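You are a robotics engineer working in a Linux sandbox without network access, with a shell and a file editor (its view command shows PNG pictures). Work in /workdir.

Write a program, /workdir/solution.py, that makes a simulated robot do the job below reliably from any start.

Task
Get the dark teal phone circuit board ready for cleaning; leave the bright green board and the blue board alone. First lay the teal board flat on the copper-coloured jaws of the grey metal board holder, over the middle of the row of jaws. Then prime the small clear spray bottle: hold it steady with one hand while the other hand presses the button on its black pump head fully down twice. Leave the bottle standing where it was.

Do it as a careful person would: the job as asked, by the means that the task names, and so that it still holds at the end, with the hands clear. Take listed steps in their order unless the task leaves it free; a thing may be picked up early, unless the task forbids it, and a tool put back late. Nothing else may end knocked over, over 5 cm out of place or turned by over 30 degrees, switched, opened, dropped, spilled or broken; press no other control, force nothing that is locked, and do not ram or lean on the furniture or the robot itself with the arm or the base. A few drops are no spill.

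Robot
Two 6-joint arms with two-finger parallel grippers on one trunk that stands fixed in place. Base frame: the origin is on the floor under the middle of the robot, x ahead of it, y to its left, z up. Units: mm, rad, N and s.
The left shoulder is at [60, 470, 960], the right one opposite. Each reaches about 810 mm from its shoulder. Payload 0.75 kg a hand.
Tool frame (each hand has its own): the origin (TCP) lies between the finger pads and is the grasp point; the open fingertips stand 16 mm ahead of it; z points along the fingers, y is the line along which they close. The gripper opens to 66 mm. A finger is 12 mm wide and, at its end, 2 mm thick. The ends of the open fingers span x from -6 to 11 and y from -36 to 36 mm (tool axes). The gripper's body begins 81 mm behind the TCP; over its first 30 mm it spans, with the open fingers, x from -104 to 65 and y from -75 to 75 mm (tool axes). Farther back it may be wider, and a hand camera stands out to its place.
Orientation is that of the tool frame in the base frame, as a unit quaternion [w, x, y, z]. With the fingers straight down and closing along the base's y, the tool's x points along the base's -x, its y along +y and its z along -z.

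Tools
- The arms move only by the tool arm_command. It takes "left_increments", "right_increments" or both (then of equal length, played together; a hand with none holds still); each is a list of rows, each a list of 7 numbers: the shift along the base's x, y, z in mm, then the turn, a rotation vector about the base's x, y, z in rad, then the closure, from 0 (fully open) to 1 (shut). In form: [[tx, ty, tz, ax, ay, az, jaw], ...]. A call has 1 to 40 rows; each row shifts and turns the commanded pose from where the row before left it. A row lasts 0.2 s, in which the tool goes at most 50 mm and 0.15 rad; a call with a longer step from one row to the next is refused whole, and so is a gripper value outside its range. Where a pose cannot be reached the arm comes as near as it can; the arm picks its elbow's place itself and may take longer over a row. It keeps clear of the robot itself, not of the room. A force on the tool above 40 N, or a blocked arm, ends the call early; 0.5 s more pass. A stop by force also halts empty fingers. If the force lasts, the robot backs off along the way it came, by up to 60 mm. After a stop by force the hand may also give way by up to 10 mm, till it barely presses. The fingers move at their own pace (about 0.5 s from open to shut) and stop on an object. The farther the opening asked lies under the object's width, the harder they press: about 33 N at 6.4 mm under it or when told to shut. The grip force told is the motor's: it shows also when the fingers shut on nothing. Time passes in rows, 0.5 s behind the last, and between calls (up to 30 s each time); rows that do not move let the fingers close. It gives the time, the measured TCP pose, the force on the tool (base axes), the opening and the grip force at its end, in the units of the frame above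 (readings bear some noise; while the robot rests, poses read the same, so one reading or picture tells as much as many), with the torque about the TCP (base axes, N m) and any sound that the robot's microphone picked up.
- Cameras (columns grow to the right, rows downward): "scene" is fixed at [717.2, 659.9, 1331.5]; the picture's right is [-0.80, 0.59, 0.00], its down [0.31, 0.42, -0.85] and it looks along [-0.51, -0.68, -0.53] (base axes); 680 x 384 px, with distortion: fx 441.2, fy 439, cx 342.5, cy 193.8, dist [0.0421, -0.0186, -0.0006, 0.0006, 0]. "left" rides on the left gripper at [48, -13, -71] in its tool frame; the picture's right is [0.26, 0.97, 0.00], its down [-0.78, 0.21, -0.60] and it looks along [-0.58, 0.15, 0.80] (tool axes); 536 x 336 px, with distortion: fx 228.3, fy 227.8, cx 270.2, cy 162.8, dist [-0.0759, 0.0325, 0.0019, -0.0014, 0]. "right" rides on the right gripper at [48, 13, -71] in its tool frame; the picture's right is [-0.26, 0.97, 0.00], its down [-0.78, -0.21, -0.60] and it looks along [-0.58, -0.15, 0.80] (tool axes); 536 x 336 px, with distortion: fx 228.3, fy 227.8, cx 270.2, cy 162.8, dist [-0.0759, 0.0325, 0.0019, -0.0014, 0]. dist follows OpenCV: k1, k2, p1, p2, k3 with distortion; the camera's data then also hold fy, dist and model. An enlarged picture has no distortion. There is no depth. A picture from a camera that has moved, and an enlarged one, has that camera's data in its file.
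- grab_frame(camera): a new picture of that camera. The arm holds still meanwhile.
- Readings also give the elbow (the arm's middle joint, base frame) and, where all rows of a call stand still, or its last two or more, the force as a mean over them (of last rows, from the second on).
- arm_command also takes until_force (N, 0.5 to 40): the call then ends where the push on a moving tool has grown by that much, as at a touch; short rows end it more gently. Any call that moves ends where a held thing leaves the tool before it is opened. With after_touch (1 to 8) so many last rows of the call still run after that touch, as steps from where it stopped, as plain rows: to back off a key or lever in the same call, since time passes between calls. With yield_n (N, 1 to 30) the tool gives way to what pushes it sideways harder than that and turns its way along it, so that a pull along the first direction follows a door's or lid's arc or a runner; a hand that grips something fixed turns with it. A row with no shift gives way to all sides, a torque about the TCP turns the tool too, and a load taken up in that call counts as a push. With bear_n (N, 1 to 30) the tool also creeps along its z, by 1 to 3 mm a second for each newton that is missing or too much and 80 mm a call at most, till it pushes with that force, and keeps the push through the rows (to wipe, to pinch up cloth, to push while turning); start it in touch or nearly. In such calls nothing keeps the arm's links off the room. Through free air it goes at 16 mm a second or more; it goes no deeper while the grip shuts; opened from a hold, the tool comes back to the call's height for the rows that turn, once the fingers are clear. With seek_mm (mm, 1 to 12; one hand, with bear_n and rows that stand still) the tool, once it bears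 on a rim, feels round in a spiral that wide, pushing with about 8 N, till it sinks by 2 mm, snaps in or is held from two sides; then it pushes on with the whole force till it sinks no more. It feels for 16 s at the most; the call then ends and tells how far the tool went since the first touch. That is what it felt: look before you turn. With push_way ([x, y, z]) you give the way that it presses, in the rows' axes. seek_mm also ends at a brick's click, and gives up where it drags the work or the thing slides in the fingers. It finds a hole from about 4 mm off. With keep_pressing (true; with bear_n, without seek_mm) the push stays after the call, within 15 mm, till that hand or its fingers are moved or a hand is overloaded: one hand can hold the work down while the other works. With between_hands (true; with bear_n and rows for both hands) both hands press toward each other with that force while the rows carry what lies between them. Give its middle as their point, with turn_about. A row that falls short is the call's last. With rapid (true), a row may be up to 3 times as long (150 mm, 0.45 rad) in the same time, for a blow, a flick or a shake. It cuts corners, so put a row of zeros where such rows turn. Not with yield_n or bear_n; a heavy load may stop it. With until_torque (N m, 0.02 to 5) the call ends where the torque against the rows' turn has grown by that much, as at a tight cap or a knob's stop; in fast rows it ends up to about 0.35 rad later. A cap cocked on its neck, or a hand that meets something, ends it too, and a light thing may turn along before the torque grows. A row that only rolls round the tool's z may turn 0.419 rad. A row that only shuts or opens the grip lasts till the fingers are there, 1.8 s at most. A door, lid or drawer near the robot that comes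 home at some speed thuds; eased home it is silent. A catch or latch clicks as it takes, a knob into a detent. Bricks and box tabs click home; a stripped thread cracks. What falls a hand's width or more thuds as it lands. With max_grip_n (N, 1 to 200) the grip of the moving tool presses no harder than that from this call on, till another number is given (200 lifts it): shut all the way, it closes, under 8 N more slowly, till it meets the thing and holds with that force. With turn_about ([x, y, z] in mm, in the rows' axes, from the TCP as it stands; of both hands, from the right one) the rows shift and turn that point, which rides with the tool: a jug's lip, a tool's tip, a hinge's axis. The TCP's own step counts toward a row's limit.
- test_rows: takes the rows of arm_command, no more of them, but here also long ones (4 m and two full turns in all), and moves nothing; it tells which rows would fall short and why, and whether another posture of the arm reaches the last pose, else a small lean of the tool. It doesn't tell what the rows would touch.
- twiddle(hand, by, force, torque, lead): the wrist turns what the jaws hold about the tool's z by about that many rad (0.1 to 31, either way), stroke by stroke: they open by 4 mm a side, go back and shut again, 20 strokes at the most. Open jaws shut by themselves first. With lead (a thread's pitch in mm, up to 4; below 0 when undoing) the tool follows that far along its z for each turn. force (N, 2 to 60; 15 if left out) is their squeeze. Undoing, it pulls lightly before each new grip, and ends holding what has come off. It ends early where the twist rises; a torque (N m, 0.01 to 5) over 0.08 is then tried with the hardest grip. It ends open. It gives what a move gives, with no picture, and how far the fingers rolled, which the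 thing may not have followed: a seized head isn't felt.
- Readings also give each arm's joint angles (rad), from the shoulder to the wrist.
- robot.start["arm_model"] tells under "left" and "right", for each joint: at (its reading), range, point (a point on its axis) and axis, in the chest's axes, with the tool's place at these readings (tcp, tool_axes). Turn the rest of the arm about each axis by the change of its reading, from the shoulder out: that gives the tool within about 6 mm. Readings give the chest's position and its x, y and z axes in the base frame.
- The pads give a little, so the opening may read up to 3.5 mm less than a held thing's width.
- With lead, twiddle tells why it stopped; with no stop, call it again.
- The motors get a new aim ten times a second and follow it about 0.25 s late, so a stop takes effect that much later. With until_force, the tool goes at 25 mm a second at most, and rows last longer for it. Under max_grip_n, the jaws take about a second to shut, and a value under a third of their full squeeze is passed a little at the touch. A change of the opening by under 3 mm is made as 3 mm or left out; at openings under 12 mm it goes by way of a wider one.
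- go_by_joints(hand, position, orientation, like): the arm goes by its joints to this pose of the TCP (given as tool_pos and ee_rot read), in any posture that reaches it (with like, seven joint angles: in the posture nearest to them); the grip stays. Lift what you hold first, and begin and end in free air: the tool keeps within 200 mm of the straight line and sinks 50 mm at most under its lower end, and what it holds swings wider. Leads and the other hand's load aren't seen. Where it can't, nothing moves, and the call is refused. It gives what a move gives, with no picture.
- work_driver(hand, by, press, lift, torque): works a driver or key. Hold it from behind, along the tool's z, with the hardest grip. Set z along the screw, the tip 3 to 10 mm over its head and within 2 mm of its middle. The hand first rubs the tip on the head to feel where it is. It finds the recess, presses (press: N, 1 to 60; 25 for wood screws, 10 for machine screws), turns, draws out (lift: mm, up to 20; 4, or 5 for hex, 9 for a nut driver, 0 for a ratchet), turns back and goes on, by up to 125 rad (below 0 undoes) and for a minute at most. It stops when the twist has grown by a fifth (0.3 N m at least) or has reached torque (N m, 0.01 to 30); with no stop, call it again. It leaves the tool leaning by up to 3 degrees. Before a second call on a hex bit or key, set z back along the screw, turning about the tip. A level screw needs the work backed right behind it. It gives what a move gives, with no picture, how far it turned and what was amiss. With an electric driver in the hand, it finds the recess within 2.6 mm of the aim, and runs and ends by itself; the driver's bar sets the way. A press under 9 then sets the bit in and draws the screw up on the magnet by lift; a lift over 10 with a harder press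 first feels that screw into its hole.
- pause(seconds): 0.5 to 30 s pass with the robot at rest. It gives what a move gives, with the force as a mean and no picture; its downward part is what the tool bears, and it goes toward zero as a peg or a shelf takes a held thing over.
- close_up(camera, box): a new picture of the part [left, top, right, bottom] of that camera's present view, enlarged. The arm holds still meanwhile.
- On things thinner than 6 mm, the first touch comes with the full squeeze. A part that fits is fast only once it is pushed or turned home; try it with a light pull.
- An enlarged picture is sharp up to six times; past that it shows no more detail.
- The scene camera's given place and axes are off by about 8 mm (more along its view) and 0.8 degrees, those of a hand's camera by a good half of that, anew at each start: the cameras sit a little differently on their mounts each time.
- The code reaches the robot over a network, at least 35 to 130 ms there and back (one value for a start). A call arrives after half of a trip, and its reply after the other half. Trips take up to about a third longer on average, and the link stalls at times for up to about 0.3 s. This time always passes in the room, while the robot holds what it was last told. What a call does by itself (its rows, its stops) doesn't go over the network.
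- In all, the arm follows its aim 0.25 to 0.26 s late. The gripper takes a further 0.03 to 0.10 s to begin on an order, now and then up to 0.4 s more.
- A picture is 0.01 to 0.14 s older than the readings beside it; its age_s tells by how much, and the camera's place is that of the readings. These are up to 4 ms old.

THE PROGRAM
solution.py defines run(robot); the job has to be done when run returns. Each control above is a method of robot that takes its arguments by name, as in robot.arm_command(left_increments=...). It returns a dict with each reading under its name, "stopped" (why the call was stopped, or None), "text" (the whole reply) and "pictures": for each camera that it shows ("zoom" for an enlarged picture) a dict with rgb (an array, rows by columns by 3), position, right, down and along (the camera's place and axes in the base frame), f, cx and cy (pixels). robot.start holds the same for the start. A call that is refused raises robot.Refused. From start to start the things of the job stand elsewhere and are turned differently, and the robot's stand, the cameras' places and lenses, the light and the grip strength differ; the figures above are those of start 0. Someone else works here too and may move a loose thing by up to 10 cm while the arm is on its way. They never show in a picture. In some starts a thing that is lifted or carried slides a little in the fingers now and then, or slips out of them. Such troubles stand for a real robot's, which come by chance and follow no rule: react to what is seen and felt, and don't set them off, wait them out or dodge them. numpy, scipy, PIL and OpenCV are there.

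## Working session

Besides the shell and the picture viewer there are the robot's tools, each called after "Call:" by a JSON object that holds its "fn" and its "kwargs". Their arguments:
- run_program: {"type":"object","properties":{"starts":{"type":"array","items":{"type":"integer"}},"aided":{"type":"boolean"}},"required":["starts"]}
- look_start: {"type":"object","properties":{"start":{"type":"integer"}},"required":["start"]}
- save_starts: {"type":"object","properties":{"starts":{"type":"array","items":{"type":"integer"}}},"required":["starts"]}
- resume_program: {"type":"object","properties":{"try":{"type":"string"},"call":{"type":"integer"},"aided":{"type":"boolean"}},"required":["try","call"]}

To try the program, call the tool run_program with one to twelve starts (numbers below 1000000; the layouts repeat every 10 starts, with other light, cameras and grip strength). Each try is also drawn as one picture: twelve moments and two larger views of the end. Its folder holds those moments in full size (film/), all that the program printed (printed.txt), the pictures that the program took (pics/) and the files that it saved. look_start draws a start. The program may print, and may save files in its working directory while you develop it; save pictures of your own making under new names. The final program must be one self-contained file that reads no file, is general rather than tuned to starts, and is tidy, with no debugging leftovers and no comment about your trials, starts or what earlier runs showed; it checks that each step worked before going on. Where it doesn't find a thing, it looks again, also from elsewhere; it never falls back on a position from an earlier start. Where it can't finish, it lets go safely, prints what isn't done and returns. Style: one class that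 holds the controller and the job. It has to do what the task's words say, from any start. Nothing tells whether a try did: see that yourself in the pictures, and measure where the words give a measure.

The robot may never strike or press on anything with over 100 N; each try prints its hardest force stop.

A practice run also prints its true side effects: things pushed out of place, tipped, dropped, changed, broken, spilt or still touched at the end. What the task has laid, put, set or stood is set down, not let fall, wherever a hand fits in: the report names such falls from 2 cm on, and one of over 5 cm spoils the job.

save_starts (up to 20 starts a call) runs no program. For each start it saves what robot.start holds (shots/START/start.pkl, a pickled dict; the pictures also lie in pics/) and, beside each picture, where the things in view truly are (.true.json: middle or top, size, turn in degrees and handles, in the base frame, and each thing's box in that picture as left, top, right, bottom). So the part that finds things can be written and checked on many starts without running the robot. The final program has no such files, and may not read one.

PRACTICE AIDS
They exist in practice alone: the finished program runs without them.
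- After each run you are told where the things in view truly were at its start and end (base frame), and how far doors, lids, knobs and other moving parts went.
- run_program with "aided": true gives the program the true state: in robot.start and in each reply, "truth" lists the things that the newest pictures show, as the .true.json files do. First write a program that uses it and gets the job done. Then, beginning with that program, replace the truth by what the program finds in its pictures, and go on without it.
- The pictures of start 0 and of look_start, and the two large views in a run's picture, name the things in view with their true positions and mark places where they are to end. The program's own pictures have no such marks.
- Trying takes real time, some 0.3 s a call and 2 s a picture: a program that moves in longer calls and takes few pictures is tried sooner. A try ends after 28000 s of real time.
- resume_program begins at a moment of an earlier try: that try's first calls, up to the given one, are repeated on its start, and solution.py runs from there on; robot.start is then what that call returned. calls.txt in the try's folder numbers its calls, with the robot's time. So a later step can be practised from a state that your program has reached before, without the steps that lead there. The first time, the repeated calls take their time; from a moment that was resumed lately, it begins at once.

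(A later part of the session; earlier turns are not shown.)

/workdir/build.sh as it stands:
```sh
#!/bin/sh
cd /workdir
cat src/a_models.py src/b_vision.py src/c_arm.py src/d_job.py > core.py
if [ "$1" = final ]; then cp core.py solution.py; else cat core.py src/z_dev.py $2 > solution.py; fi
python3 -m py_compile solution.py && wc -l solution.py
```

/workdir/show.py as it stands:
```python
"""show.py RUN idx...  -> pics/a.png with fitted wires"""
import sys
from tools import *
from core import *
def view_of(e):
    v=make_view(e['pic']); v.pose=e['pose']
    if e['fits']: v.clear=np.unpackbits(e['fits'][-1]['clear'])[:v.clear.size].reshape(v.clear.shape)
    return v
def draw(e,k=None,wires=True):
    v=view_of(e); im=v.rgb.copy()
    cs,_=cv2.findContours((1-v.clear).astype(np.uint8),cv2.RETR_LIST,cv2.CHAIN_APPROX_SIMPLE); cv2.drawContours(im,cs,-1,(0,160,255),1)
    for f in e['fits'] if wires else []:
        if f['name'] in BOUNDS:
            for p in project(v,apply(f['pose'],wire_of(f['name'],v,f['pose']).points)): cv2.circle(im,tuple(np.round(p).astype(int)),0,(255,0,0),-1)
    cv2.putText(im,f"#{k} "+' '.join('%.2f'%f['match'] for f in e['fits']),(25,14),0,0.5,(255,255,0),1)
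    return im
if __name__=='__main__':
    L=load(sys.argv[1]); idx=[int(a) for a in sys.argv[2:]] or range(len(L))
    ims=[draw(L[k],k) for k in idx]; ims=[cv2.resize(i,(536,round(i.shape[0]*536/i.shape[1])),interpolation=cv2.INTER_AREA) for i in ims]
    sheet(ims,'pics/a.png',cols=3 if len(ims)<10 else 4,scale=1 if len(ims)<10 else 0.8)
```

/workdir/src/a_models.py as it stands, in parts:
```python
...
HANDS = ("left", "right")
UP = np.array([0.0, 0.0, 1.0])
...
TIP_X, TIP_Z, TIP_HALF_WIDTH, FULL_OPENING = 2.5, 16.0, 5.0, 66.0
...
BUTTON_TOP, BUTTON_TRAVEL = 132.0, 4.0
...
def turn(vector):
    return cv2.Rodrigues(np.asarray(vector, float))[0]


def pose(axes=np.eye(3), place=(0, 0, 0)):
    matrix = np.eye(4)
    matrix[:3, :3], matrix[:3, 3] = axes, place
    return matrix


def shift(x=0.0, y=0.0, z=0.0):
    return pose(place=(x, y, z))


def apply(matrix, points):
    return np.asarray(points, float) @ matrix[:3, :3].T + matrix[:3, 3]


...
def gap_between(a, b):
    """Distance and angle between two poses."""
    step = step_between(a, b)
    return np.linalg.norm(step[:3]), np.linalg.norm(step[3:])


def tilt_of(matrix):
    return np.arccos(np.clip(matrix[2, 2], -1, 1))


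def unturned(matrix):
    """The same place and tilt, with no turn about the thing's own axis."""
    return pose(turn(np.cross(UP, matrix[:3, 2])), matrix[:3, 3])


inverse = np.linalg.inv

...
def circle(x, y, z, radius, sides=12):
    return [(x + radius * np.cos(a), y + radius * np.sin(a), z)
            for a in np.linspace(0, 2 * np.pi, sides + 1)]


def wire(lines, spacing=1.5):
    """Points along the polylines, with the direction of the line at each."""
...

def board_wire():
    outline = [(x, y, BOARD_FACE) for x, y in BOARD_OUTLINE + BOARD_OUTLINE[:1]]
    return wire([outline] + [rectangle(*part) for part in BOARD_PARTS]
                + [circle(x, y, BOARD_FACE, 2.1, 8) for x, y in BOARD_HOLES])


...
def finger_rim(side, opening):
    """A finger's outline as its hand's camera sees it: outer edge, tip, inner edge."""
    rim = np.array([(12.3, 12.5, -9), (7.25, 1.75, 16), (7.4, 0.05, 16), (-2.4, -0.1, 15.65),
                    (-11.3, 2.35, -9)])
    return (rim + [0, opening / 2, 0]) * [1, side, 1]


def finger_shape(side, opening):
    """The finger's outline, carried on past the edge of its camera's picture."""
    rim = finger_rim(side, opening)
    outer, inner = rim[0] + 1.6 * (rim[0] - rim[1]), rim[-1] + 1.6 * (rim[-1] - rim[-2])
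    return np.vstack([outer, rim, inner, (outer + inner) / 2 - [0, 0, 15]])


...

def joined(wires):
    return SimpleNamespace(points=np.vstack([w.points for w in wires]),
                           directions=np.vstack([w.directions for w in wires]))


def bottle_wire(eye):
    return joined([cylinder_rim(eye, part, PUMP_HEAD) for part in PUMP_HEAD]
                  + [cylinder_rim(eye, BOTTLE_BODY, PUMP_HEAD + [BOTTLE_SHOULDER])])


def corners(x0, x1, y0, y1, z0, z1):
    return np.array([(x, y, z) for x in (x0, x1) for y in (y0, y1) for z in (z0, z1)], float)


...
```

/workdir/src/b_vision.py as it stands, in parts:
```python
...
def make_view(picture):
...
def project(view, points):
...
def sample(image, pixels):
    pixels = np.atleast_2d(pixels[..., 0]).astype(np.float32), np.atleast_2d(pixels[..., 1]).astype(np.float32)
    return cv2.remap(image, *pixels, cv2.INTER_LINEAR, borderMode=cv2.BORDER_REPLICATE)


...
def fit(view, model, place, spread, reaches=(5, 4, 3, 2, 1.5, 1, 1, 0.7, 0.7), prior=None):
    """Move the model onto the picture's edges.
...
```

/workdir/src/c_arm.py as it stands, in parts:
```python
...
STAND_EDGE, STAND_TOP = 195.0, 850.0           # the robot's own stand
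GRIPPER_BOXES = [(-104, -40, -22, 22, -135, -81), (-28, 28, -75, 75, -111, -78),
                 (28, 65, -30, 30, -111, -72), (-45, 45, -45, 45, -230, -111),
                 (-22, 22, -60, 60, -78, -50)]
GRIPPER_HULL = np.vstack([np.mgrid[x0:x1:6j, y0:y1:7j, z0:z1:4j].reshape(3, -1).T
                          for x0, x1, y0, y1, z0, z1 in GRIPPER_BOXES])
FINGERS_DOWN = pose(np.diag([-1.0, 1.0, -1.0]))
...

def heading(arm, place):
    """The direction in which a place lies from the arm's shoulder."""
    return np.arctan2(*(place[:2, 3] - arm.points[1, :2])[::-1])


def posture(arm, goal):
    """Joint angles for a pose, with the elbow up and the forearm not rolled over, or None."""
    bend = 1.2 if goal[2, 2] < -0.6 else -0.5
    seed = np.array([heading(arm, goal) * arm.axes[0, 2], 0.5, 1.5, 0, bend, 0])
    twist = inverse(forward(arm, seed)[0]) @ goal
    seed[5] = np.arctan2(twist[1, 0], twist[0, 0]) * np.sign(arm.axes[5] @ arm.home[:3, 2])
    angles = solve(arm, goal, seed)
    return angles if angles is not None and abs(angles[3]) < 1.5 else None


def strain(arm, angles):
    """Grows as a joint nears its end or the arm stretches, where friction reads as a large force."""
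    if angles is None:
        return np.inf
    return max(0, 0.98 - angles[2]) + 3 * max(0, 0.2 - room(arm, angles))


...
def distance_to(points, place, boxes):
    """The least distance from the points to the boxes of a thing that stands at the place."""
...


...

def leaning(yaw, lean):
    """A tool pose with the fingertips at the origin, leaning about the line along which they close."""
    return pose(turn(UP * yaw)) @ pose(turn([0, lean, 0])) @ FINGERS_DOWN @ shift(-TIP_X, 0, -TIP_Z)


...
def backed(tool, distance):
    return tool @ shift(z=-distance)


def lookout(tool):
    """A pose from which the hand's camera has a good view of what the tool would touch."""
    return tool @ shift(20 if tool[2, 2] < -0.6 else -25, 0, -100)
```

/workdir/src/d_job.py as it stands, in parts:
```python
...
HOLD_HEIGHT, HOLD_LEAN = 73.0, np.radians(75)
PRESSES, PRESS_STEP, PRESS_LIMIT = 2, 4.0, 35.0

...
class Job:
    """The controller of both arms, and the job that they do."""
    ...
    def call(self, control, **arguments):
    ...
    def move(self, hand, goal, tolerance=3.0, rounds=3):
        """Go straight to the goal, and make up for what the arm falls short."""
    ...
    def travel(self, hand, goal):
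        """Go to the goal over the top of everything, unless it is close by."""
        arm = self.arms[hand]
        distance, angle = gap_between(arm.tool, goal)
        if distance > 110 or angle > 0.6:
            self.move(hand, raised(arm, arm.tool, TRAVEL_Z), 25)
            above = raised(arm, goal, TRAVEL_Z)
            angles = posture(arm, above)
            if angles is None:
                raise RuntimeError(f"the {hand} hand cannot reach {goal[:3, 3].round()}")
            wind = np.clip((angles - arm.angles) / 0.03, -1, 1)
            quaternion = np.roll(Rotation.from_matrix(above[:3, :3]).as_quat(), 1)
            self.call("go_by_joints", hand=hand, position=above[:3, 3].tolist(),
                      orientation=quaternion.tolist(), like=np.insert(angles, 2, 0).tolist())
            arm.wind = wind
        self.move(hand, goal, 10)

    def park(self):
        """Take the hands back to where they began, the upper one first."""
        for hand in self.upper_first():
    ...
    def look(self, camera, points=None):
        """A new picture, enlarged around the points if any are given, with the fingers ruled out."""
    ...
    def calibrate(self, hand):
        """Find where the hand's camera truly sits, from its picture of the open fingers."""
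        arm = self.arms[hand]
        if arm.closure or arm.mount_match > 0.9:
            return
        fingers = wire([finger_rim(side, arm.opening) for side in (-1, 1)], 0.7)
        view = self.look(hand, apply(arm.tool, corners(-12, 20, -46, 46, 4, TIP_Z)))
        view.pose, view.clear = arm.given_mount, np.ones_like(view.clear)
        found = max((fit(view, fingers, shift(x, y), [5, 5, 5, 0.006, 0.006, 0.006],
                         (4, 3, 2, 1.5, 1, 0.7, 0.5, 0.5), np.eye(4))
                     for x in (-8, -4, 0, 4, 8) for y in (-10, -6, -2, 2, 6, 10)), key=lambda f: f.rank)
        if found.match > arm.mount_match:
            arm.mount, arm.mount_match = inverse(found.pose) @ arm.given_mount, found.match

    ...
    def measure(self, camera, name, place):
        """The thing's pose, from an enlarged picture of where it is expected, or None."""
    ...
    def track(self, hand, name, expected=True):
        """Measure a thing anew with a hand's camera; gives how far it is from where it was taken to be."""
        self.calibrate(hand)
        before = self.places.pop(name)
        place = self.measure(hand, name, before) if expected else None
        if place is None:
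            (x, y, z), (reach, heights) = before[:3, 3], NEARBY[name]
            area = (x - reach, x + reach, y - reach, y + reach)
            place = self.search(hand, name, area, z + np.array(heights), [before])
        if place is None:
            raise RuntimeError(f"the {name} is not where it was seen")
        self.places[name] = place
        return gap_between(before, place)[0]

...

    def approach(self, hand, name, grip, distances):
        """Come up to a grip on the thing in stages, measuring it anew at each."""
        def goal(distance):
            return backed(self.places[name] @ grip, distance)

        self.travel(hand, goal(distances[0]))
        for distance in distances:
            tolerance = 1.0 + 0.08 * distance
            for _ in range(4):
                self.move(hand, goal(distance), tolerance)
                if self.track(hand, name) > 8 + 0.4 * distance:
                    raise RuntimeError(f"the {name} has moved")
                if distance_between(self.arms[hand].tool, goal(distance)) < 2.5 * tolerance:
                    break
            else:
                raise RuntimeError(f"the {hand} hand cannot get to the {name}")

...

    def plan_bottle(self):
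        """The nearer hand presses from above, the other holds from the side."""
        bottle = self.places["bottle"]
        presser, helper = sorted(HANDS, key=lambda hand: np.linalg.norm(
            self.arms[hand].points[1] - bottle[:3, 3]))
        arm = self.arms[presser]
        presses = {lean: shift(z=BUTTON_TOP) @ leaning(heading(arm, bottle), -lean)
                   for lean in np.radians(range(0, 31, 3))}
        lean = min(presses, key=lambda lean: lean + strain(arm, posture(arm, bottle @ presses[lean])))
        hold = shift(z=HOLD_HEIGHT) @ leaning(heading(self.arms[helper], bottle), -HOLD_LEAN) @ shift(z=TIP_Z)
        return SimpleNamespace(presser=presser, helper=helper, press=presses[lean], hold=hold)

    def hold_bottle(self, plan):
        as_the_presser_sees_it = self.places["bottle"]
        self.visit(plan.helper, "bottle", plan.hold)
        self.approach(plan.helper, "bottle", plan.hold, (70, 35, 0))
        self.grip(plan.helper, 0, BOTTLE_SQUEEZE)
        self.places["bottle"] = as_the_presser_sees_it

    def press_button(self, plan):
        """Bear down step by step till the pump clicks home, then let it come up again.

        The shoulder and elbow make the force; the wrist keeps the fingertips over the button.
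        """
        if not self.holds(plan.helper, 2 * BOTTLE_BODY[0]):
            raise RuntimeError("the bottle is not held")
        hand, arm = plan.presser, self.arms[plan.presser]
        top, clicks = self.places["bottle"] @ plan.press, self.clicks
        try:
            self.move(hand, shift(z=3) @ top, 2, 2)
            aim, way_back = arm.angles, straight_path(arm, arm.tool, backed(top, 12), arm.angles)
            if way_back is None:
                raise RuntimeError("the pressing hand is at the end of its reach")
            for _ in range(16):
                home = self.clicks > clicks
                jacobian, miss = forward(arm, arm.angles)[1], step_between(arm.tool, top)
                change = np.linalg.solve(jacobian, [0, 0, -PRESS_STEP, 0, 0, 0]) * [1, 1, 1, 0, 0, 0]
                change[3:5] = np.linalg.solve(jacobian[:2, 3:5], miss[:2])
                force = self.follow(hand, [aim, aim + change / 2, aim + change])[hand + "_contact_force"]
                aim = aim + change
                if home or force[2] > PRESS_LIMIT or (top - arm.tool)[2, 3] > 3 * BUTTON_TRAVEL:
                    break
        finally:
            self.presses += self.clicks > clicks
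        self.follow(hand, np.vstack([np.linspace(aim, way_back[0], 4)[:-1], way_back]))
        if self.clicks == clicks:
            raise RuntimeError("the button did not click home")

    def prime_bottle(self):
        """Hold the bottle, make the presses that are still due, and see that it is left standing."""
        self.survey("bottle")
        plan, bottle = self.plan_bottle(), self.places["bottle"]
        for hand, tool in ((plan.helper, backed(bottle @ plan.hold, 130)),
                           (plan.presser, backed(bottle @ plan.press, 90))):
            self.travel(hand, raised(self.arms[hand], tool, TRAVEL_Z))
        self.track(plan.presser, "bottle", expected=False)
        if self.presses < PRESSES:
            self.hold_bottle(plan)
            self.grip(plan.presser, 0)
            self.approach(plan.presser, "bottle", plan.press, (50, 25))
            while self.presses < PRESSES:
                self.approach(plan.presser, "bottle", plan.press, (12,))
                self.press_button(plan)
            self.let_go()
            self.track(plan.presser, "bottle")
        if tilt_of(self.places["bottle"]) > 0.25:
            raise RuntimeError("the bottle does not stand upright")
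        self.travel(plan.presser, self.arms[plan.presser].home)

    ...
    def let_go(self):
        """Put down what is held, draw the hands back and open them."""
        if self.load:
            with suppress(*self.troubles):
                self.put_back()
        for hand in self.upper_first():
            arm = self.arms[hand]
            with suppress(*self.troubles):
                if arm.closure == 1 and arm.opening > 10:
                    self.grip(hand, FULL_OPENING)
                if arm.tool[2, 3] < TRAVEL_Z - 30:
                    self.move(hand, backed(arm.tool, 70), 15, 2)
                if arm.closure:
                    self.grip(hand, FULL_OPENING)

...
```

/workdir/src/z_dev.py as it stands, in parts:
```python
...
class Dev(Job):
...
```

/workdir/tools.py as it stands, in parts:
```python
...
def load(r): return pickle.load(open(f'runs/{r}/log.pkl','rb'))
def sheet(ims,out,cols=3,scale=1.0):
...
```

View /workdir/runs/012_start27/film.png

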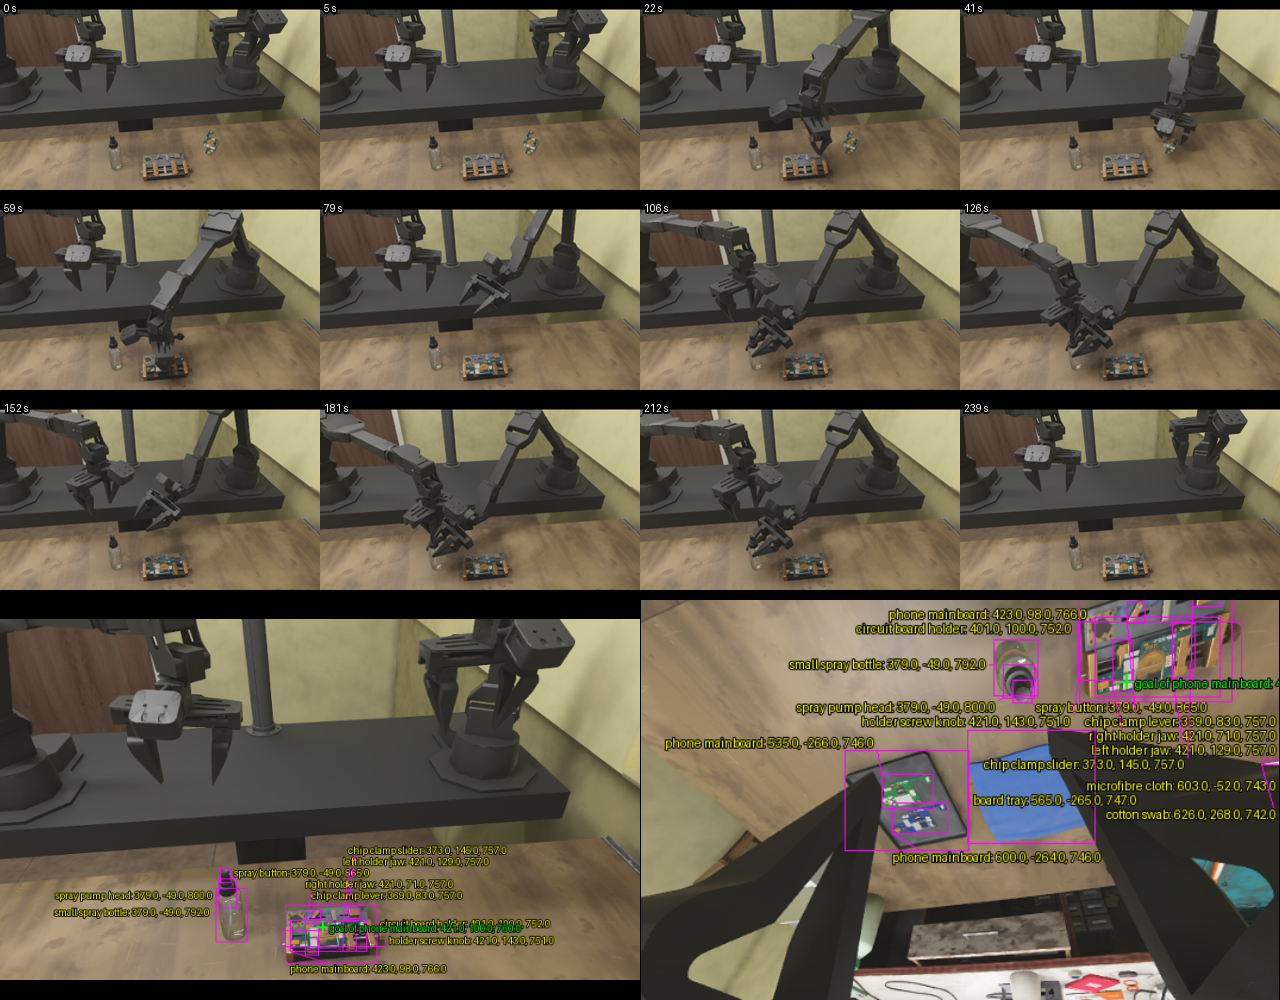

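```bash
cd /workdir && python3 - <<'EOF'
import cv2,numpy as np
ims=[cv2.imread(f'runs/012_start27/film/{n}.png') for n in ('06_106s','07_126s','11_239s')]
print(ims[0].shape)
h,w=ims[0].shape[:2]
c=[cv2.resize(i[int(.15*h):int(.92*h),int(.15*w):int(.62*w)],None,fx=520/(0.47*w),fy=520/(0.47*w),interpolation=cv2.INTER_CUBIC) for i in ims[:2]]
c.append(cv2.resize(ims[2][0:int(.77*h),int(.05*w):int(.52*w)],c[0].shape[1::-1],interpolation=cv2.INTER_CUBIC))
o=np.hstack(c); o=(255*(o/255.)**0.6).astype(np.uint8); cv2.imwrite('pics/b.png',o)
EOF
python3 show.py 012_start21 24 31 32 33 36
```

```text
(400, 640, 3)
```

View /workdir/pics/b.png

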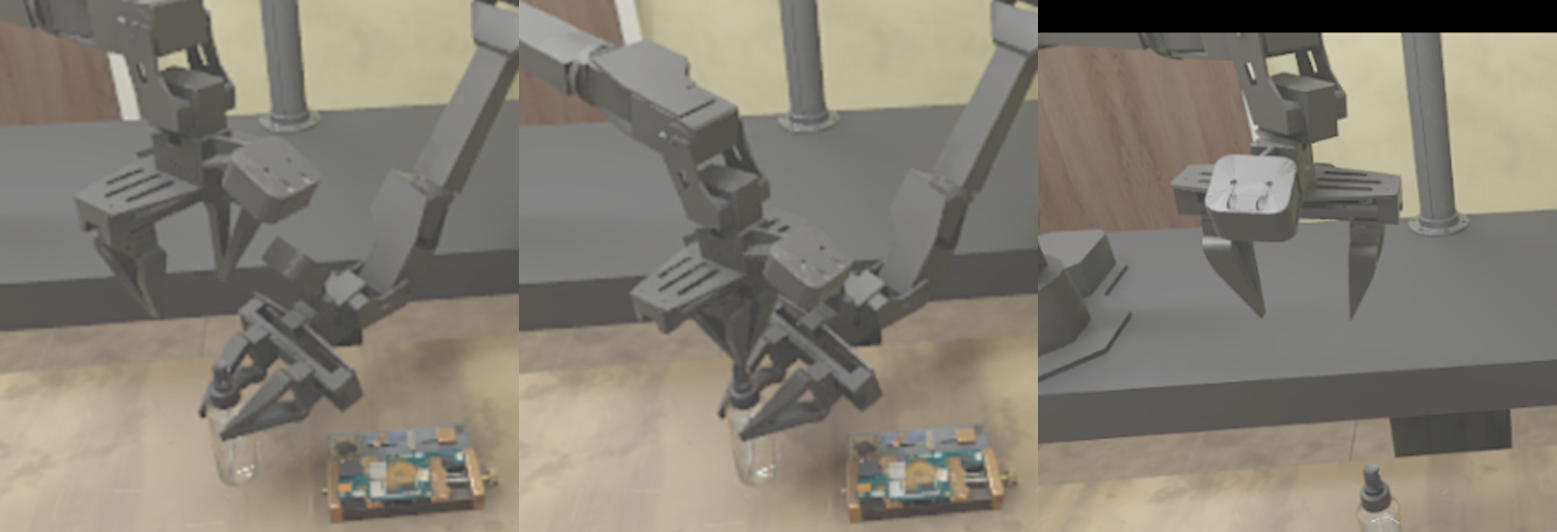

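View /workdir/pics/a.png

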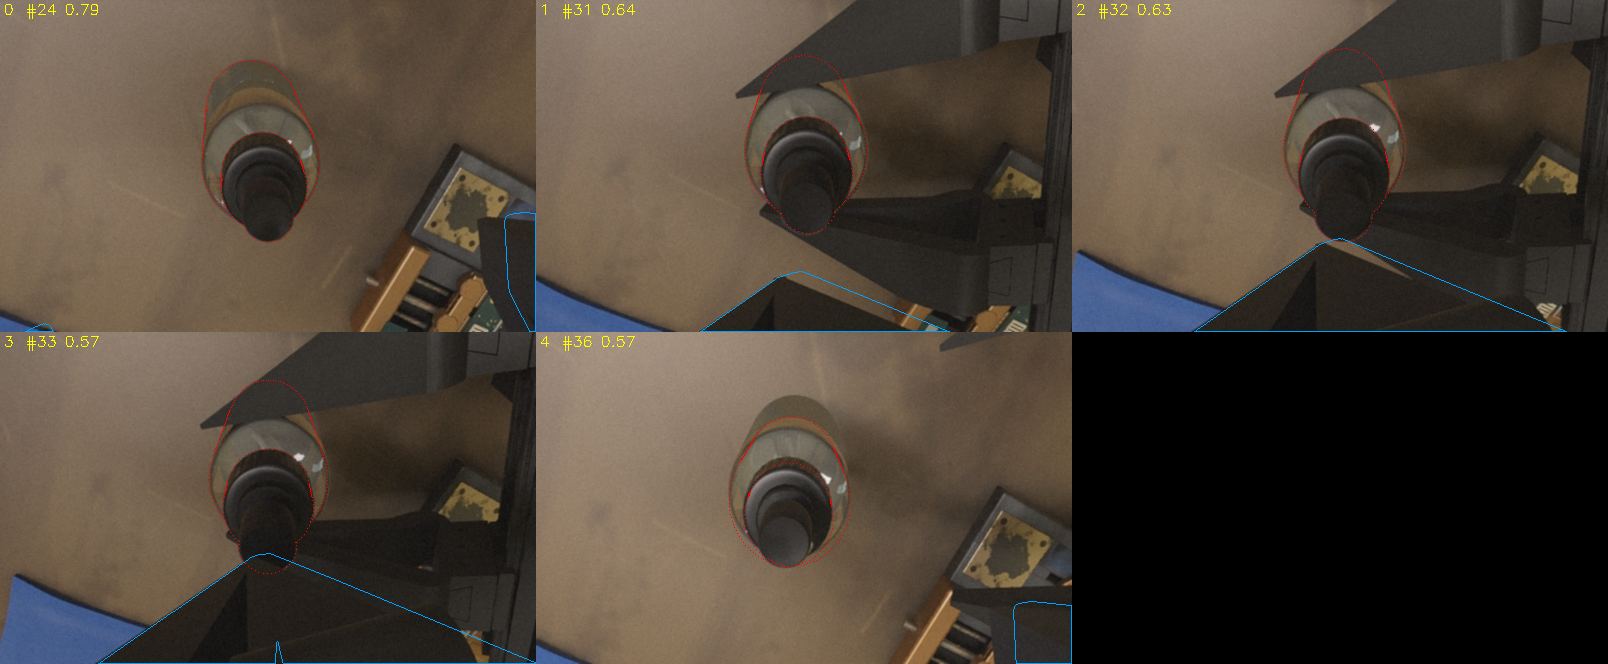

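```bash
cd /workdir && grep -H "calib" runs/012_start*/notes.txt | cut -c1-120; sed -n '/grip c.*right (0/,/PRESS/p' runs/012_start21/notes.txt | cut -c1-170; python3 - <<'EOF'
from show import *
L=load('012_start21')
ims=[]
for k in (21,22):
    e=L[k]; print(k,e['cam'],e['opening'],e['fits'] and e['fits'][0]['name'])
for k,kk in ((22,23),(21,23),(33,33)):
    e=L[k]; v=make_view(e['pic']); 
    if e['cam']!='right': continue
    mount=inverse(L[kk]['tool'])@L[kk]['pose']; v.pose=mount
    im=(255*(v.rgb/255.)**0.5).astype(np.uint8)
    for p in project(v,wire([finger_rim(s,e['opening']) for s in (-1,1)],0.7).points): cv2.circle(im,tuple(np.round(p).astype(int)),0,(255,0,0),-1)
    ims.append(im)
sheet(ims,'pics/a.png',cols=2,scale=1.4)
EOF
```

```text
runs/012_start20/notes.txt: calib #6 left match 0.99 [ 4.6  1.1 -2.2]/[-0.3  0.4 -0.2]
runs/012_start20/notes.txt: calib #22 right match 0.98 [-1.2 -1.5 -2.5]/[-0.3  0.1  0.5]
runs/012_start21/notes.txt: calib #6 left match 1.00 [ 4.5 -1.4 -9.6]/[ 0.   0.2 -0.3]
runs/012_start21/notes.txt: calib #22 right match 0.89 [ 1.2  1.3 -7. ]/[-0.  -0.1 -0.7]
runs/012_start21/notes.txt: calib #35 right match 0.89 [ 1.2  1.3 -7. ]/[-0.  -0.1 -0.7]
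runs/012_start23/notes.txt: calib #6 left match 0.98 [-1.2 -0.  -0.5]/[-0.1  0.2 -0.2]
runs/012_start23/notes.txt: calib #22 right match 0.94 [-1.4  1.9 -0.1]/[0.  0.2 0.3]
runs/012_start25/notes.txt: calib #6 left match 0.97 [-0.8 -3.4 -1.3]/[ 0.   0.2 -0. ]
runs/012_start25/notes.txt: calib #22 right match 0.96 [-4.2  4.1 -0.2]/[ 0.4 -0.2  0.3]
runs/012_start27/notes.txt: calib #6 left match 1.00 [-6.6 -2.5  2.2]/[-0.3  0.1  0.6]
runs/012_start27/notes.txt: calib #22 right match 0.93 [ 3.5  2.1 -2.1]/[-0.5 -0.2  0.6]
 grip c76 right (0,) w 0.0 16.6 at [ 425.  -111.1  971.1]
   c77 t107.3 right rows 6 at [441.5 -99.8 925.9] err [-0.1 -0.5  0.7]/[-0.  -0.2  0.3] F [-15.6 -17.   -3. ]
  #31 right bottle n 7 match 0.64 shown 1.00 [ 448.1 -113.   730.7]/[-3.7 -3.6 -3.9] d [-0.3  1.   2.8]/[ 0.1 -1.2 -3.9]
   c79 t109.0 right rows 4 at [ 438.2 -101.4  900.9] err [-1.4 -1.6 -2.1]/[-0.1  0.5  0.3] F [4.8 4.  5. ]
   c80 t110.2 right rows 3 at [439.9 -99.4 903.6] err [0.3 0.4 0.6]/[-0.  -0.2  0.2] F [-15.4 -17.7  -2.4]
  #32 right bottle n 7 match 0.63 shown 0.99 [ 446.7 -111.5  732.4]/[-3.7 -3.3 -4. ] d [-1.4  1.4  1.7]/[ 0.2  0.  -4. ]
   c82 t111.8 right rows 3 at [438.4 -98.9 893.2] err [-1.3  0.2  1.4]/[ 0.   0.1 -0.3] F [1.3 3.6 5.1]
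   c83 t113.0 right rows 3 at [ 440.8 -100.5  890.6] err [ 1.  -1.4 -1.2]/[-0.1  0.1 -0.3] F [-14.4 -14.5  -1.2]
   c84 t114.2 right rows 3 at [440.3 -98.1 891.7] err [ 0.5  1.  -0.1]/[ 0.1 -0.4  0.1] F [13.9 13.1 -2.3]
  #33 right bottle n 7 match 0.57 shown 0.95 [ 446.4 -111.1  730.7]/[-4.2 -2.8  7.3] d [-0.3  0.4 -1.7]/[-0.5  0.6  7.3]
 PRESS top [440.5 -99.1 878.1] elbow 1.07 lean 0
21 left 65.9 board
22 right 65.9 []
```

View /workdir/pics/a.png

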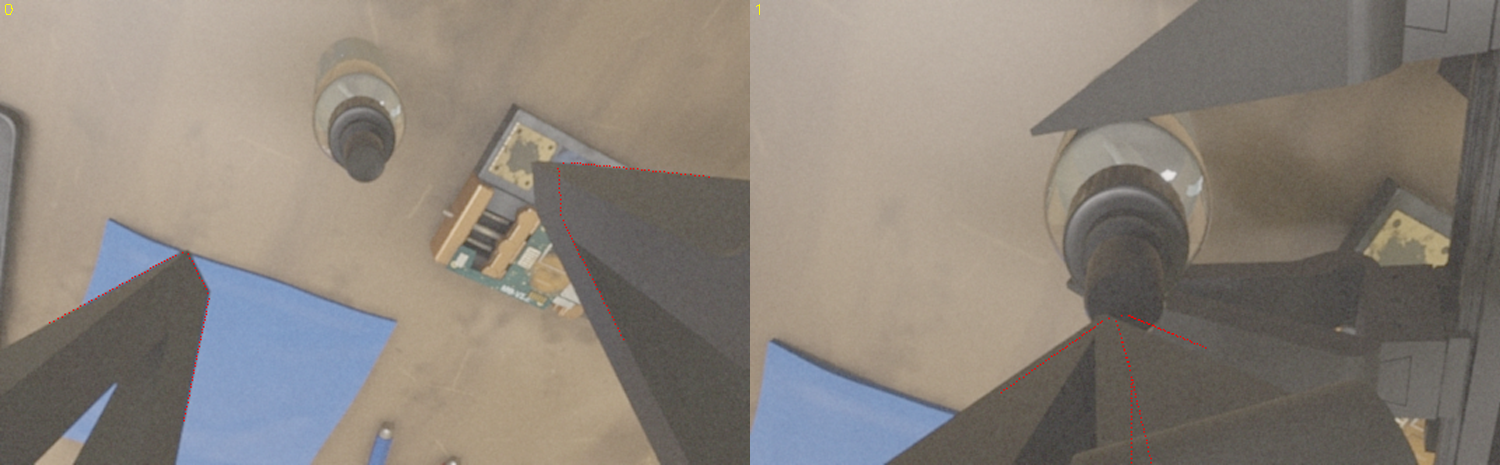

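```bash
cd /workdir && cat > dbg5.py <<'EOF'
from show import *
import glob,os,time
np.set_printoptions(precision=1,suppress=True)
def fwire(opening):
    rims=[finger_rim(s,opening) for s in (-1,1)]
    return joined([wire(rims,1.0),wire([r[1:4] for r in rims],0.5)])
for p in sorted(glob.glob('runs/*/log.pkl')):
    run=p.split('/')[1]
    if run<'008': continue
    L=load(run); seen=set()
    for k,e in enumerate(L):
        if e['cam']=='scene' or e['fits'] or e['opening']<60 or e.get('given') is None or (e['cam'] in seen and run!='012_start21'): continue
        seen.add(e['cam'])
        v=make_view(e['pic']); v.pose=e['given']; W=fwire(e['opening']); t0=time.time()
        F=sorted((fit(v,W,shift(x,y,z),[5,5,5,.006,.006,.006],(4,3,2,1.5,1,.7,.5,.5),np.eye(4)) for x in (-8,-3,3,8) for y in (-9,-3,3,9) for z in (-7,0,7)),key=lambda f:-f.rank)
        D=[]
        for f in F:
            if all(gap_between(f.pose,g.pose)[0]>1.5 for g in D): D.append(f)
        nb=sum(gap_between(f.pose,F[0].pose)[0]<1.5 for f in F)
        print(run,k,e['cam'],nb,[('%.2f'%f.match,(-f.pose[:3,3]).round(1).tolist()) for f in D[:3]],'%.1fs'%(time.time()-t0))
EOF
python3 dbg5.py
```

```text
008_start7 6 left 7 [('1.00', [3.8, -3.0, -7.2]), ('0.56', [-1.1, -5.0, 4.0]), ('0.52', [0.8, 0.1, -0.9])] 0.8s
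009_start0 6 left 5 [('0.79', [0.9, 5.6, 2.2]), ('0.56', [-0.1, 4.9, 4.8]), ('0.52', [7.1, 9.5, -9.8])] 0.8s
009_start2 6 left 6 [('1.00', [1.7, 3.2, -1.5]), ('0.63', [-1.1, 6.1, 4.9]), ('0.59', [-2.6, 0.9, 7.5])] 0.8s
009_start3 6 left 5 [('1.00', [-1.9, 0.5, -5.4]), ('0.78', [-4.2, 3.7, 2.0]), ('0.62', [-6.2, -1.8, 4.6])] 0.8s
009_start9 6 left 8 [('1.00', [-6.2, -0.9, 2.9]), ('0.69', [-4.2, -4.2, -4.2]), ('0.61', [-8.7, 2.1, 8.4])] 0.8s
010_start1 2 right 8 [('0.97', [1.6, -3.0, -2.3]), ('0.64', [-1.3, -5.8, 3.6]), ('0.54', [5.2, 0.7, -10.5])] 0.8s
010_start1 6 left 4 [('0.94', [-5.5, -7.3, -1.6]), ('0.76', [-7.0, -4.3, 4.0]), ('0.70', [-7.0, -7.9, 3.3])] 0.8s
011_start0 6 left 10 [('0.99', [0.9, 5.5, 2.4]), ('0.58', [-2.2, 8.4, 8.4]), ('0.48', [7.4, -0.5, -11.4])] 0.8s
011_start0 21 right 6 [('0.97', [-5.5, 0.9, 6.7]), ('0.65', [-4.3, 0.1, 3.2]), ('0.63', [-8.0, -2.4, 12.6])] 0.8s
011_start2 6 left 8 [('1.00', [1.7, 3.2, -1.5]), ('0.65', [-1.1, 6.1, 4.9]), ('0.58', [-2.6, 0.9, 7.5])] 0.8s
011_start2 27 right 8 [('0.95', [-3.7, 2.4, 4.3]), ('0.76', [-5.8, -1.1, 11.0]), ('0.71', [-3.2, 3.1, 2.8])] 0.8s
011_start7 6 left 5 [('0.98', [3.8, -3.0, -7.1]), ('0.80', [1.6, -0.1, -0.4]), ('0.62', [-1.1, -5.0, 4.0])] 0.8s
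011_start7 21 right 6 [('0.95', [-0.2, 3.5, -3.9]), ('0.62', [-2.6, 0.8, 1.2]), ('0.53', [1.4, 5.5, -8.0])] 0.8s
012_start20 6 left 5 [('0.99', [5.1, 1.8, -1.8]), ('0.61', [0.3, -0.4, 8.0]), ('0.56', [1.0, -0.6, 9.8])] 0.8s
012_start20 22 right 7 [('0.97', [-1.0, -1.5, -2.3]), ('0.79', [-3.6, -4.9, 5.6]), ('0.49', [1.8, 1.3, -7.6])] 0.8s
012_start21 6 left 3 [('1.00', [4.9, -1.1, -9.3]), ('0.80', [2.4, 1.9, -2.2]), ('0.63', [0.1, -3.2, 0.9])] 0.8s
012_start21 22 right 1 [('0.96', [3.1, 4.9, -14.0]), ('0.80', [1.1, 1.9, -7.5]), ('0.51', [-1.5, 6.6, -3.0])] 0.8s
012_start21 35 right 1 [('0.86', [3.1, 4.9, -14.0]), ('0.76', [1.1, 1.9, -7.5]), ('0.49', [-3.8, -3.2, 1.9])] 0.8s
012_start23 6 left 17 [('0.99', [-0.9, 0.3, -0.2]), ('0.78', [-3.2, 3.5, 7.1]), ('0.61', [-5.4, -2.1, 9.7])] 0.8s
012_start23 22 right 6 [('0.92', [-1.1, 1.5, 0.1]), ('0.79', [-3.3, -1.8, 6.9]), ('0.46', [4.4, 7.7, -11.0])] 0.8s
012_start25 6 left 8 [('0.98', [-0.5, -3.4, -1.1]), ('0.77', [-2.6, -0.3, 5.5]), ('0.60', [-5.3, -5.4, 9.6])] 0.8s
012_start25 22 right 6 [('0.92', [-4.4, 3.4, -0.4]), ('0.78', [-6.2, 0.2, 5.8]), ('0.51', [2.3, 9.8, -12.0])] 0.8s
012_start27 6 left 5 [('1.00', [-6.6, -2.6, 2.3]), ('0.63', [-9.0, 0.3, 7.3]), ('0.54', [-6.3, -2.8, 4.3])] 0.8s
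012_start27 22 right 4 [('0.94', [3.3, 2.2, -2.1]), ('0.79', [1.0, -0.9, 4.6]), ('0.58', [-0.1, -1.8, 6.1])] 0.8s
```

```bash
cd /workdir && python3 - <<'EOF'
p='src/a_models.py'; s=open(p).read()
s=s.replace('''def finger_shape(side, opening):''','''def fingers_wire(opening):
    """Both fingers; the tips count most, since the long edges can slide along themselves."""
    rims = [finger_rim(side, opening) for side in (-1, 1)]
    return joined([wire(rims, 1.0), wire([rim[1:4] for rim in rims], 0.5)])


def finger_shape(side, opening):''')
a=s.index('def joined(wires)'); b=s.index('def bottle_wire')
j=s[a:b]; s=s[:a]+s[b:]
s=s.replace('def board_wire():',j+'def board_wire():')
a=s.index('def unturned'); b=s.index('inverse = np')
s=s[:a]+'''def unturned(matrix):
    """The same place and tilt, with no turn about the thing's own axis."""
    return pose(turn(np.cross(UP, matrix[:3, 2])), matrix[:3, 3])


'''+s[b:]
open(p,'w').write(s)

p='src/c_arm.py'; s=open(p).read()
s=s.replace('''GRIPPER_BOXES = [(-104, -40, -22, 22, -135, -81), (-28, 28, -75, 75, -111, -78),''','''GRIPPER_BOXES = [(-115, -40, -26, 26, -145, -81), (-28, 28, -75, 75, -111, -78),''')
s=s.replace('''def leaning(yaw, lean):
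    """A tool pose with the fingertips at the origin, leaning about the line along which they close."""
    return pose(turn(UP * yaw)) @ pose(turn([0, lean, 0])) @ FINGERS_DOWN @ shift(-TIP_X, 0, -TIP_Z)
''','''def leaning(yaw, lean, roll=0.0):
    """A tool pose with the fingertips at the origin, leaning along the direction of the yaw."""
    axes = turn(UP * yaw) @ turn([0, lean, 0]) @ turn(UP * roll)
    return pose(axes) @ FINGERS_DOWN @ shift(-TIP_X, 0, -TIP_Z)
''')
s=s.replace('''def lookout(tool):
    """A pose from which the hand's camera has a good view of what the tool would touch."""
    return tool @ shift(20 if tool[2, 2] < -0.6 else -25, 0, -100)
''','''def lookout(tool):
    """A pose from which the hand's camera has a good view of what the tool would touch."""
    return tool @ shift(20 if points_down(tool) else -25, 0, -100)
''')
s=s.replace('''def heading(arm, place):''','''def points_down(tool):
    return tool[2, 2] < -0.6


def heading(arm, place):''')
s=s.replace("bend = 1.2 if goal[2, 2] < -0.6 else -0.5","bend = 1.2 if points_down(goal) else -0.5")
open(p,'w').write(s)

p='src/d_job.py'; s=open(p).read()
def rep(a,b):
    global s
    assert a in s,a
    s=s.replace(a,b)
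rep('''        fingers = wire([finger_rim(side, arm.opening) for side in (-1, 1)], 0.7)
        view = self.look(hand, apply(arm.tool, corners(-12, 20, -46, 46, 4, TIP_Z)))
        view.pose, view.clear = arm.given_mount, np.ones_like(view.clear)
        found = max((fit(view, fingers, shift(x, y), [5, 5, 5, 0.006, 0.006, 0.006],
                         (4, 3, 2, 1.5, 1, 0.7, 0.5, 0.5), np.eye(4))
                     for x in (-8, -4, 0, 4, 8) for y in (-10, -6, -2, 2, 6, 10)), key=lambda f: f.rank)
''','''        view = self.look(hand, apply(arm.tool, corners(-14, 22, -50, 50, 2, TIP_Z)))
        view.pose, view.clear = arm.given_mount, np.ones_like(view.clear)
        fingers, across, along = fingers_wire(arm.opening), range(-12, 13, 4), range(-18, 19, 6)
        found = max((fit(view, fingers, shift(*offset), [7, 7, 7, 0.006, 0.006, 0.006],
                         (4, 3, 2, 1.5, 1, 0.7, 0.5, 0.5), np.eye(4))
                     for offset in product(across, across, along)), key=lambda found: found.rank)
''')
rep('''        place = self.measure(hand, name, before) if expected else None
        if place is None:
            (x, y, z)''','''        place = self.measure(hand, name, before) if expected else None
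        if place is not None and name == "bottle":      # close by, its tilt is seen less well than its head
            place = pose(place=apply(place - before, 120 * UP)) @ before
        if place is None:
            (x, y, z)''')
rep('''    def approach(self, hand, name, grip, distances):''','''    def approach(self, hand, name, grip, distances, precision=1.0):''')
rep("tolerance = 1.0 + 0.08 * distance","tolerance = precision + 0.08 * distance")
rep("plan.hold, (70, 35, 0))","plan.hold, (70, 35, 0), 2.0)")
rep('''            self.call("go_by_joints", hand=hand, position=above[:3, 3].tolist(),
                      orientation=quaternion.tolist(), like=np.insert(angles, 2, 0).tolist())
            arm.wind = wind
''','''            try:
                self.call("go_by_joints", hand=hand, position=above[:3, 3].tolist(),
                          orientation=quaternion.tolist(), like=np.insert(angles, 2, 0).tolist())
                arm.wind = wind
            except self.robot.Refused:
                self.move(hand, above, 25)
''')
a=s.index('    def plan_bottle'); b=s.index('    def hold_bottle')
s=s[:a]+'''    def plan_bottle(self):
        """The nearer hand presses from above, rolled clear of the other, which holds from the side."""
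        bottle = self.places["bottle"]
        presser, helper = sorted(HANDS, key=lambda hand: np.linalg.norm(
            self.arms[hand].points[1] - bottle[:3, 3]))
        hold = shift(z=HOLD_HEIGHT) @ leaning(heading(self.arms[helper], bottle), -HOLD_LEAN) @ shift(z=TIP_Z)
        arm, costs = self.arms[presser], []
        for lean, roll in product(np.radians(range(0, 31, 3)), np.radians(range(-90, 91, 15))):
            press = shift(z=BUTTON_TOP) @ leaning(heading(arm, bottle), -lean, roll)
            gap = distance_to(apply(hold, GRIPPER_HULL), press, GRIPPER_BOXES)
            costs.append((lean + strain(arm, posture(arm, bottle @ press)) - 0.005 * gap, press))
        press = min(costs, key=lambda pair: pair[0])[1]
        return SimpleNamespace(presser=presser, helper=helper, press=press, hold=hold)

'''+s[b:]
rep('''        """Bear down step by step till the pump clicks home, then let it come up again.
''','''        """Bear down step by step, on past the pump's click to its stop, and let it come up again.
''')
rep('''            for _ in range(16):
                home = self.clicks > clicks
''','''            past_click = 0
            for _ in range(20):
                past_click += self.clicks > clicks
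''')
rep('''                if home or force[2] > PRESS_LIMIT or (top - arm.tool)[2, 3] > 3 * BUTTON_TRAVEL:
                    break
''','''                if (past_click == STEPS_PAST_CLICK or force[2] > PRESS_LIMIT
                        or (top - arm.tool)[2, 3] > 3 * BUTTON_TRAVEL):
                    break
''')
rep("PRESSES, PRESS_STEP, PRESS_LIMIT = 2, 4.0, 35.0","PRESSES, PRESS_STEP, STEPS_PAST_CLICK, PRESS_LIMIT = 2, 4.0, 5, 29.0")
rep('''        if tilt_of(self.places["bottle"]) > 0.25:
            raise RuntimeError("the bottle does not stand upright")
''','')
rep("self.move(hand, backed(arm.tool, 70), 15, 2)","self.move(hand, backed(arm.tool, 40 if points_down(arm.tool) else 120), 15, 2)")
open(p,'w').write(s)
EOF
./build.sh && cat > dbg4.py <<'EOF'
from test_scene import *
class R: 
    Refused=KeyError
for s in (0,1,2,3,7):
    R.start=pickle.load(open(f'shots/{s}/start.pkl','rb')); J=Job(R)
    t=json.load(open(f'shots/{s}/pics/000_scene.true.json'))['things']
    o=[x for x in t if x['name']=='small spray bottle'][0]
    B=J.places['bottle']=pose(place=[*o['centre'][:2],740]); t0=time.time(); q=J.plan_bottle(); ra=J.arms['right']
    print(s,'%.1fs'%(time.time()-t0),posture(ra,B@q.press),'lean',np.degrees(np.arccos(-q.press[2,2])).round(),'gap %.0f'%distance_to(apply(q.hold,GRIPPER_HULL),q.press,GRIPPER_BOXES),
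      [round(distance_to(apply(q.hold,GRIPPER_HULL),shift(z=132)@leaning(heading(ra,B),0,np.radians(r)),GRIPPER_BOXES)) for r in range(-120,121,15)])
print(ra.limits)
EOF
python3 dbg4.py
```

```text
1130 solution.py
0 0.2s [0.78 0.78 0.96 0.   1.19 1.56] lean 12.0 gap 10 [7, 7, 8, 7, 4, 0, 0, 0, 0, 0, 0, 0, 5, 5, 5, 5, 0]
1 0.2s [0.78 0.67 1.14 0.   1.33 1.56] lean 0.0 gap 7 [7, 8, 7, 7, 0, 0, 0, 0, 0, 0, 0, 1, 5, 5, 5, 5, 0]
2 0.2s [ 0.72  0.77  0.95 -0.    1.36  1.57] lean 3.0 gap 9 [7, 7, 8, 7, 5, 0, 0, 0, 0, 0, 0, 0, 5, 5, 5, 5, 0]
3 0.2s [ 0.85  0.54  1.36 -0.    1.24  1.57] lean 0.0 gap 7 [7, 8, 7, 5, 0, 0, 0, 0, 0, 0, 0, 5, 5, 5, 5, 0, 0]
7 0.2s [0.92 0.68 1.11 0.   1.35 1.57] lean 0.0 gap 7 [7, 8, 7, 4, 0, 0, 0, 0, 0, 0, 0, 5, 5, 5, 5, 0, 0]
[[-3.05 -1.82  0.5  -3.05 -1.83 -3.05]
 [ 3.05  1.22  3.11  3.05  2.2   3.05]]
```

```bash
cd /workdir && cat > src/exp2.py <<'EOF'
def _run(self):
    out=[]
    eye=self.cameras['scene'].pose[:3,3]
    p=np.array([400,260,960.]); los=(p+[0,0,80]-eye); los/=np.linalg.norm(los)
    z=-UP-los*(-UP@los); z/=np.linalg.norm(z)
    for axes in (np.c_[np.cross(los,z),los,z], np.c_[los,np.cross(z,los),z]):
        T=pose(axes,p)
        try: self.travel('left',T); self.move('left',T)
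        except Exception as e: print(e); continue
        v=self.look('scene',apply(self.arms['left'].tool,corners(-125,80,-80,80,-200,20)))
        out.append((self.robot.pic,self.arms['left'].tool))
    pickle.dump(out,open('side.pkl','wb'))
Dev.run=_run
EOF
./build.sh dev src/exp2.py
```

```text
1143 solution.py
```

Call:
{"fn": "run_program", "kwargs": {"starts": [3]}}

```text
start 3: the program ran to its end; ended at 7 s after 6 calls; force stops 0; side effects: none; picture: runs/013_start3/film.png
truly, at the start (base frame, mm): phone mainboard middle [275.0, 228.0, 742.0], turned -24.0 degrees; board holder jaws top [421.0, 50.0, 760.0], turned -90.0 degrees; small spray bottle middle [380.0, -100.0, 792.0], turned -90.0 degrees; spray button middle [380.0, -100.0, 865.0], slid to -0.0 (shut 0.0, open 4.0); spray pump head middle [380.0, -100.0, 800.0], turned -90.0 degrees; chip clamp slider middle [373.0, 95.0, 757.0], slid to 0.0 (shut 0.0, open 20.0); chip clamp lever middle [369.0, 33.0, 757.0], turned to 0.0 degrees (shut 0.0, open 80.0); left holder jaw middle [421.0, 79.0, 757.0], slid to 0.0 (shut -4.0, open 16.0); circuit board holder middle [401.0, 50.0, 752.0], turned -90.0 degrees; holder screw knob middle [421.0, 93.0, 751.0], turned to 0.0 degrees (shut -480.0, open 1920.0); right holder jaw middle [421.0, 21.0, 757.0], slid to -0.0 (shut -4.0, open 16.0)
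truly, at the end (base frame, mm): phone mainboard middle [275.0, 228.0, 742.0], turned -24.0 degrees; board holder jaws top [421.0, 50.0, 760.0], turned -90.0 degrees; small spray bottle middle [380.0, -100.0, 792.0], turned -90.0 degrees; spray button middle [380.0, -100.0, 865.0], slid to -0.0 (shut 0.0, open 4.0); chip clamp slider middle [373.0, 95.0, 757.0], slid to 0.0 (shut 0.0, open 20.0); holder screw knob middle [421.0, 93.0, 751.0], turned to 0.0 degrees (shut -480.0, open 1920.0); left holder jaw middle [421.0, 79.0, 757.0], slid to 0.0 (shut -4.0, open 16.0); spray pump head middle [380.0, -100.0, 800.0], turned -90.0 degrees; cotton swab middle [588.0, 279.0, 742.0], turned -138.0 degrees; circuit board holder middle [401.0, 50.0, 752.0], turned -90.0 degrees; chip clamp lever middle [369.0, 33.0, 757.0], turned to 0.0 degrees (shut 0.0, open 80.0); right holder jaw middle [421.0, 21.0, 757.0], slid to -0.0 (shut -4.0, open 16.0); cotton swab middle [626.0, 218.0, 742.0], turned -96.0 degrees; cotton swab middle [662.0, 250.0, 742.0], turned -66.0 degrees; higher capacity phone battery middle [538.0, 520.0, 742.0], turned -121.0 degrees; cross precision screwdriver middle [671.0, 90.0, 746.0], turned -6.0 degrees
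truly, parts that move: spray button slides from 0 (shut) to 4 (open) mm: -0 at the start, -0 to -0 on the way, -0 at the end; chip clamp slider slides from 0 (shut) to 20 (open) mm: 0 at the start, 0 to 0 on the way, 0 at the end; chip clamp lever turns from 0 (shut) to 80 (open) degrees: 0 at the start, 0 to 0 on the way, 0 at the end; left holder jaw slides from -4 (shut) to 16 (open) mm: 0 at the start, 0 to 0 on the way, 0 at the end; holder screw knob turns from -480 (shut) to 1920 (open) degrees: 0 at the start, 0 to 0 on the way, 0 at the end; right holder jaw slides from -4 (shut) to 16 (open) mm: -0 at the start, -0 to -0 on the way, -0 at the end
```

```bash
cd /workdir && python3 - <<'EOF'
from show import *
out=pickle.load(open('runs/013_start3/side.pkl','rb')); ims=[]
for k,(pic,T) in enumerate(out):
    v=make_view(pic); S=3
    a,z=np.meshgrid(np.arange(-140,110,1/S),np.arange(-220,50,1/S))
    P=np.dstack([a,0*a,z]) if k==0 else np.dstack([0*a,a,z])
    im=sample(v.rgb,project(v,apply(T,P))); im=(255*(im/255.)**0.6).astype(np.uint8)
    for g in range(-140,110,20):
        cv2.line(im,((g+140)*S,0),((g+140)*S,8),(255,0,0),1); cv2.putText(im,str(g),((g+140)*S-10,22),0,.4,(255,0,0),1)
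        for h in range(-220,50,20): cv2.circle(im,((g+140)*S,(h+220)*S),1,(255,0,0),-1)
    for h in range(-220,50,20): cv2.putText(im,str(h),(0,(h+220)*S+4),0,.4,(255,0,0),1)
    ims.append(im)
sheet(ims,'pics/a.png',cols=2)
EOF
```

```text
(no output)
```

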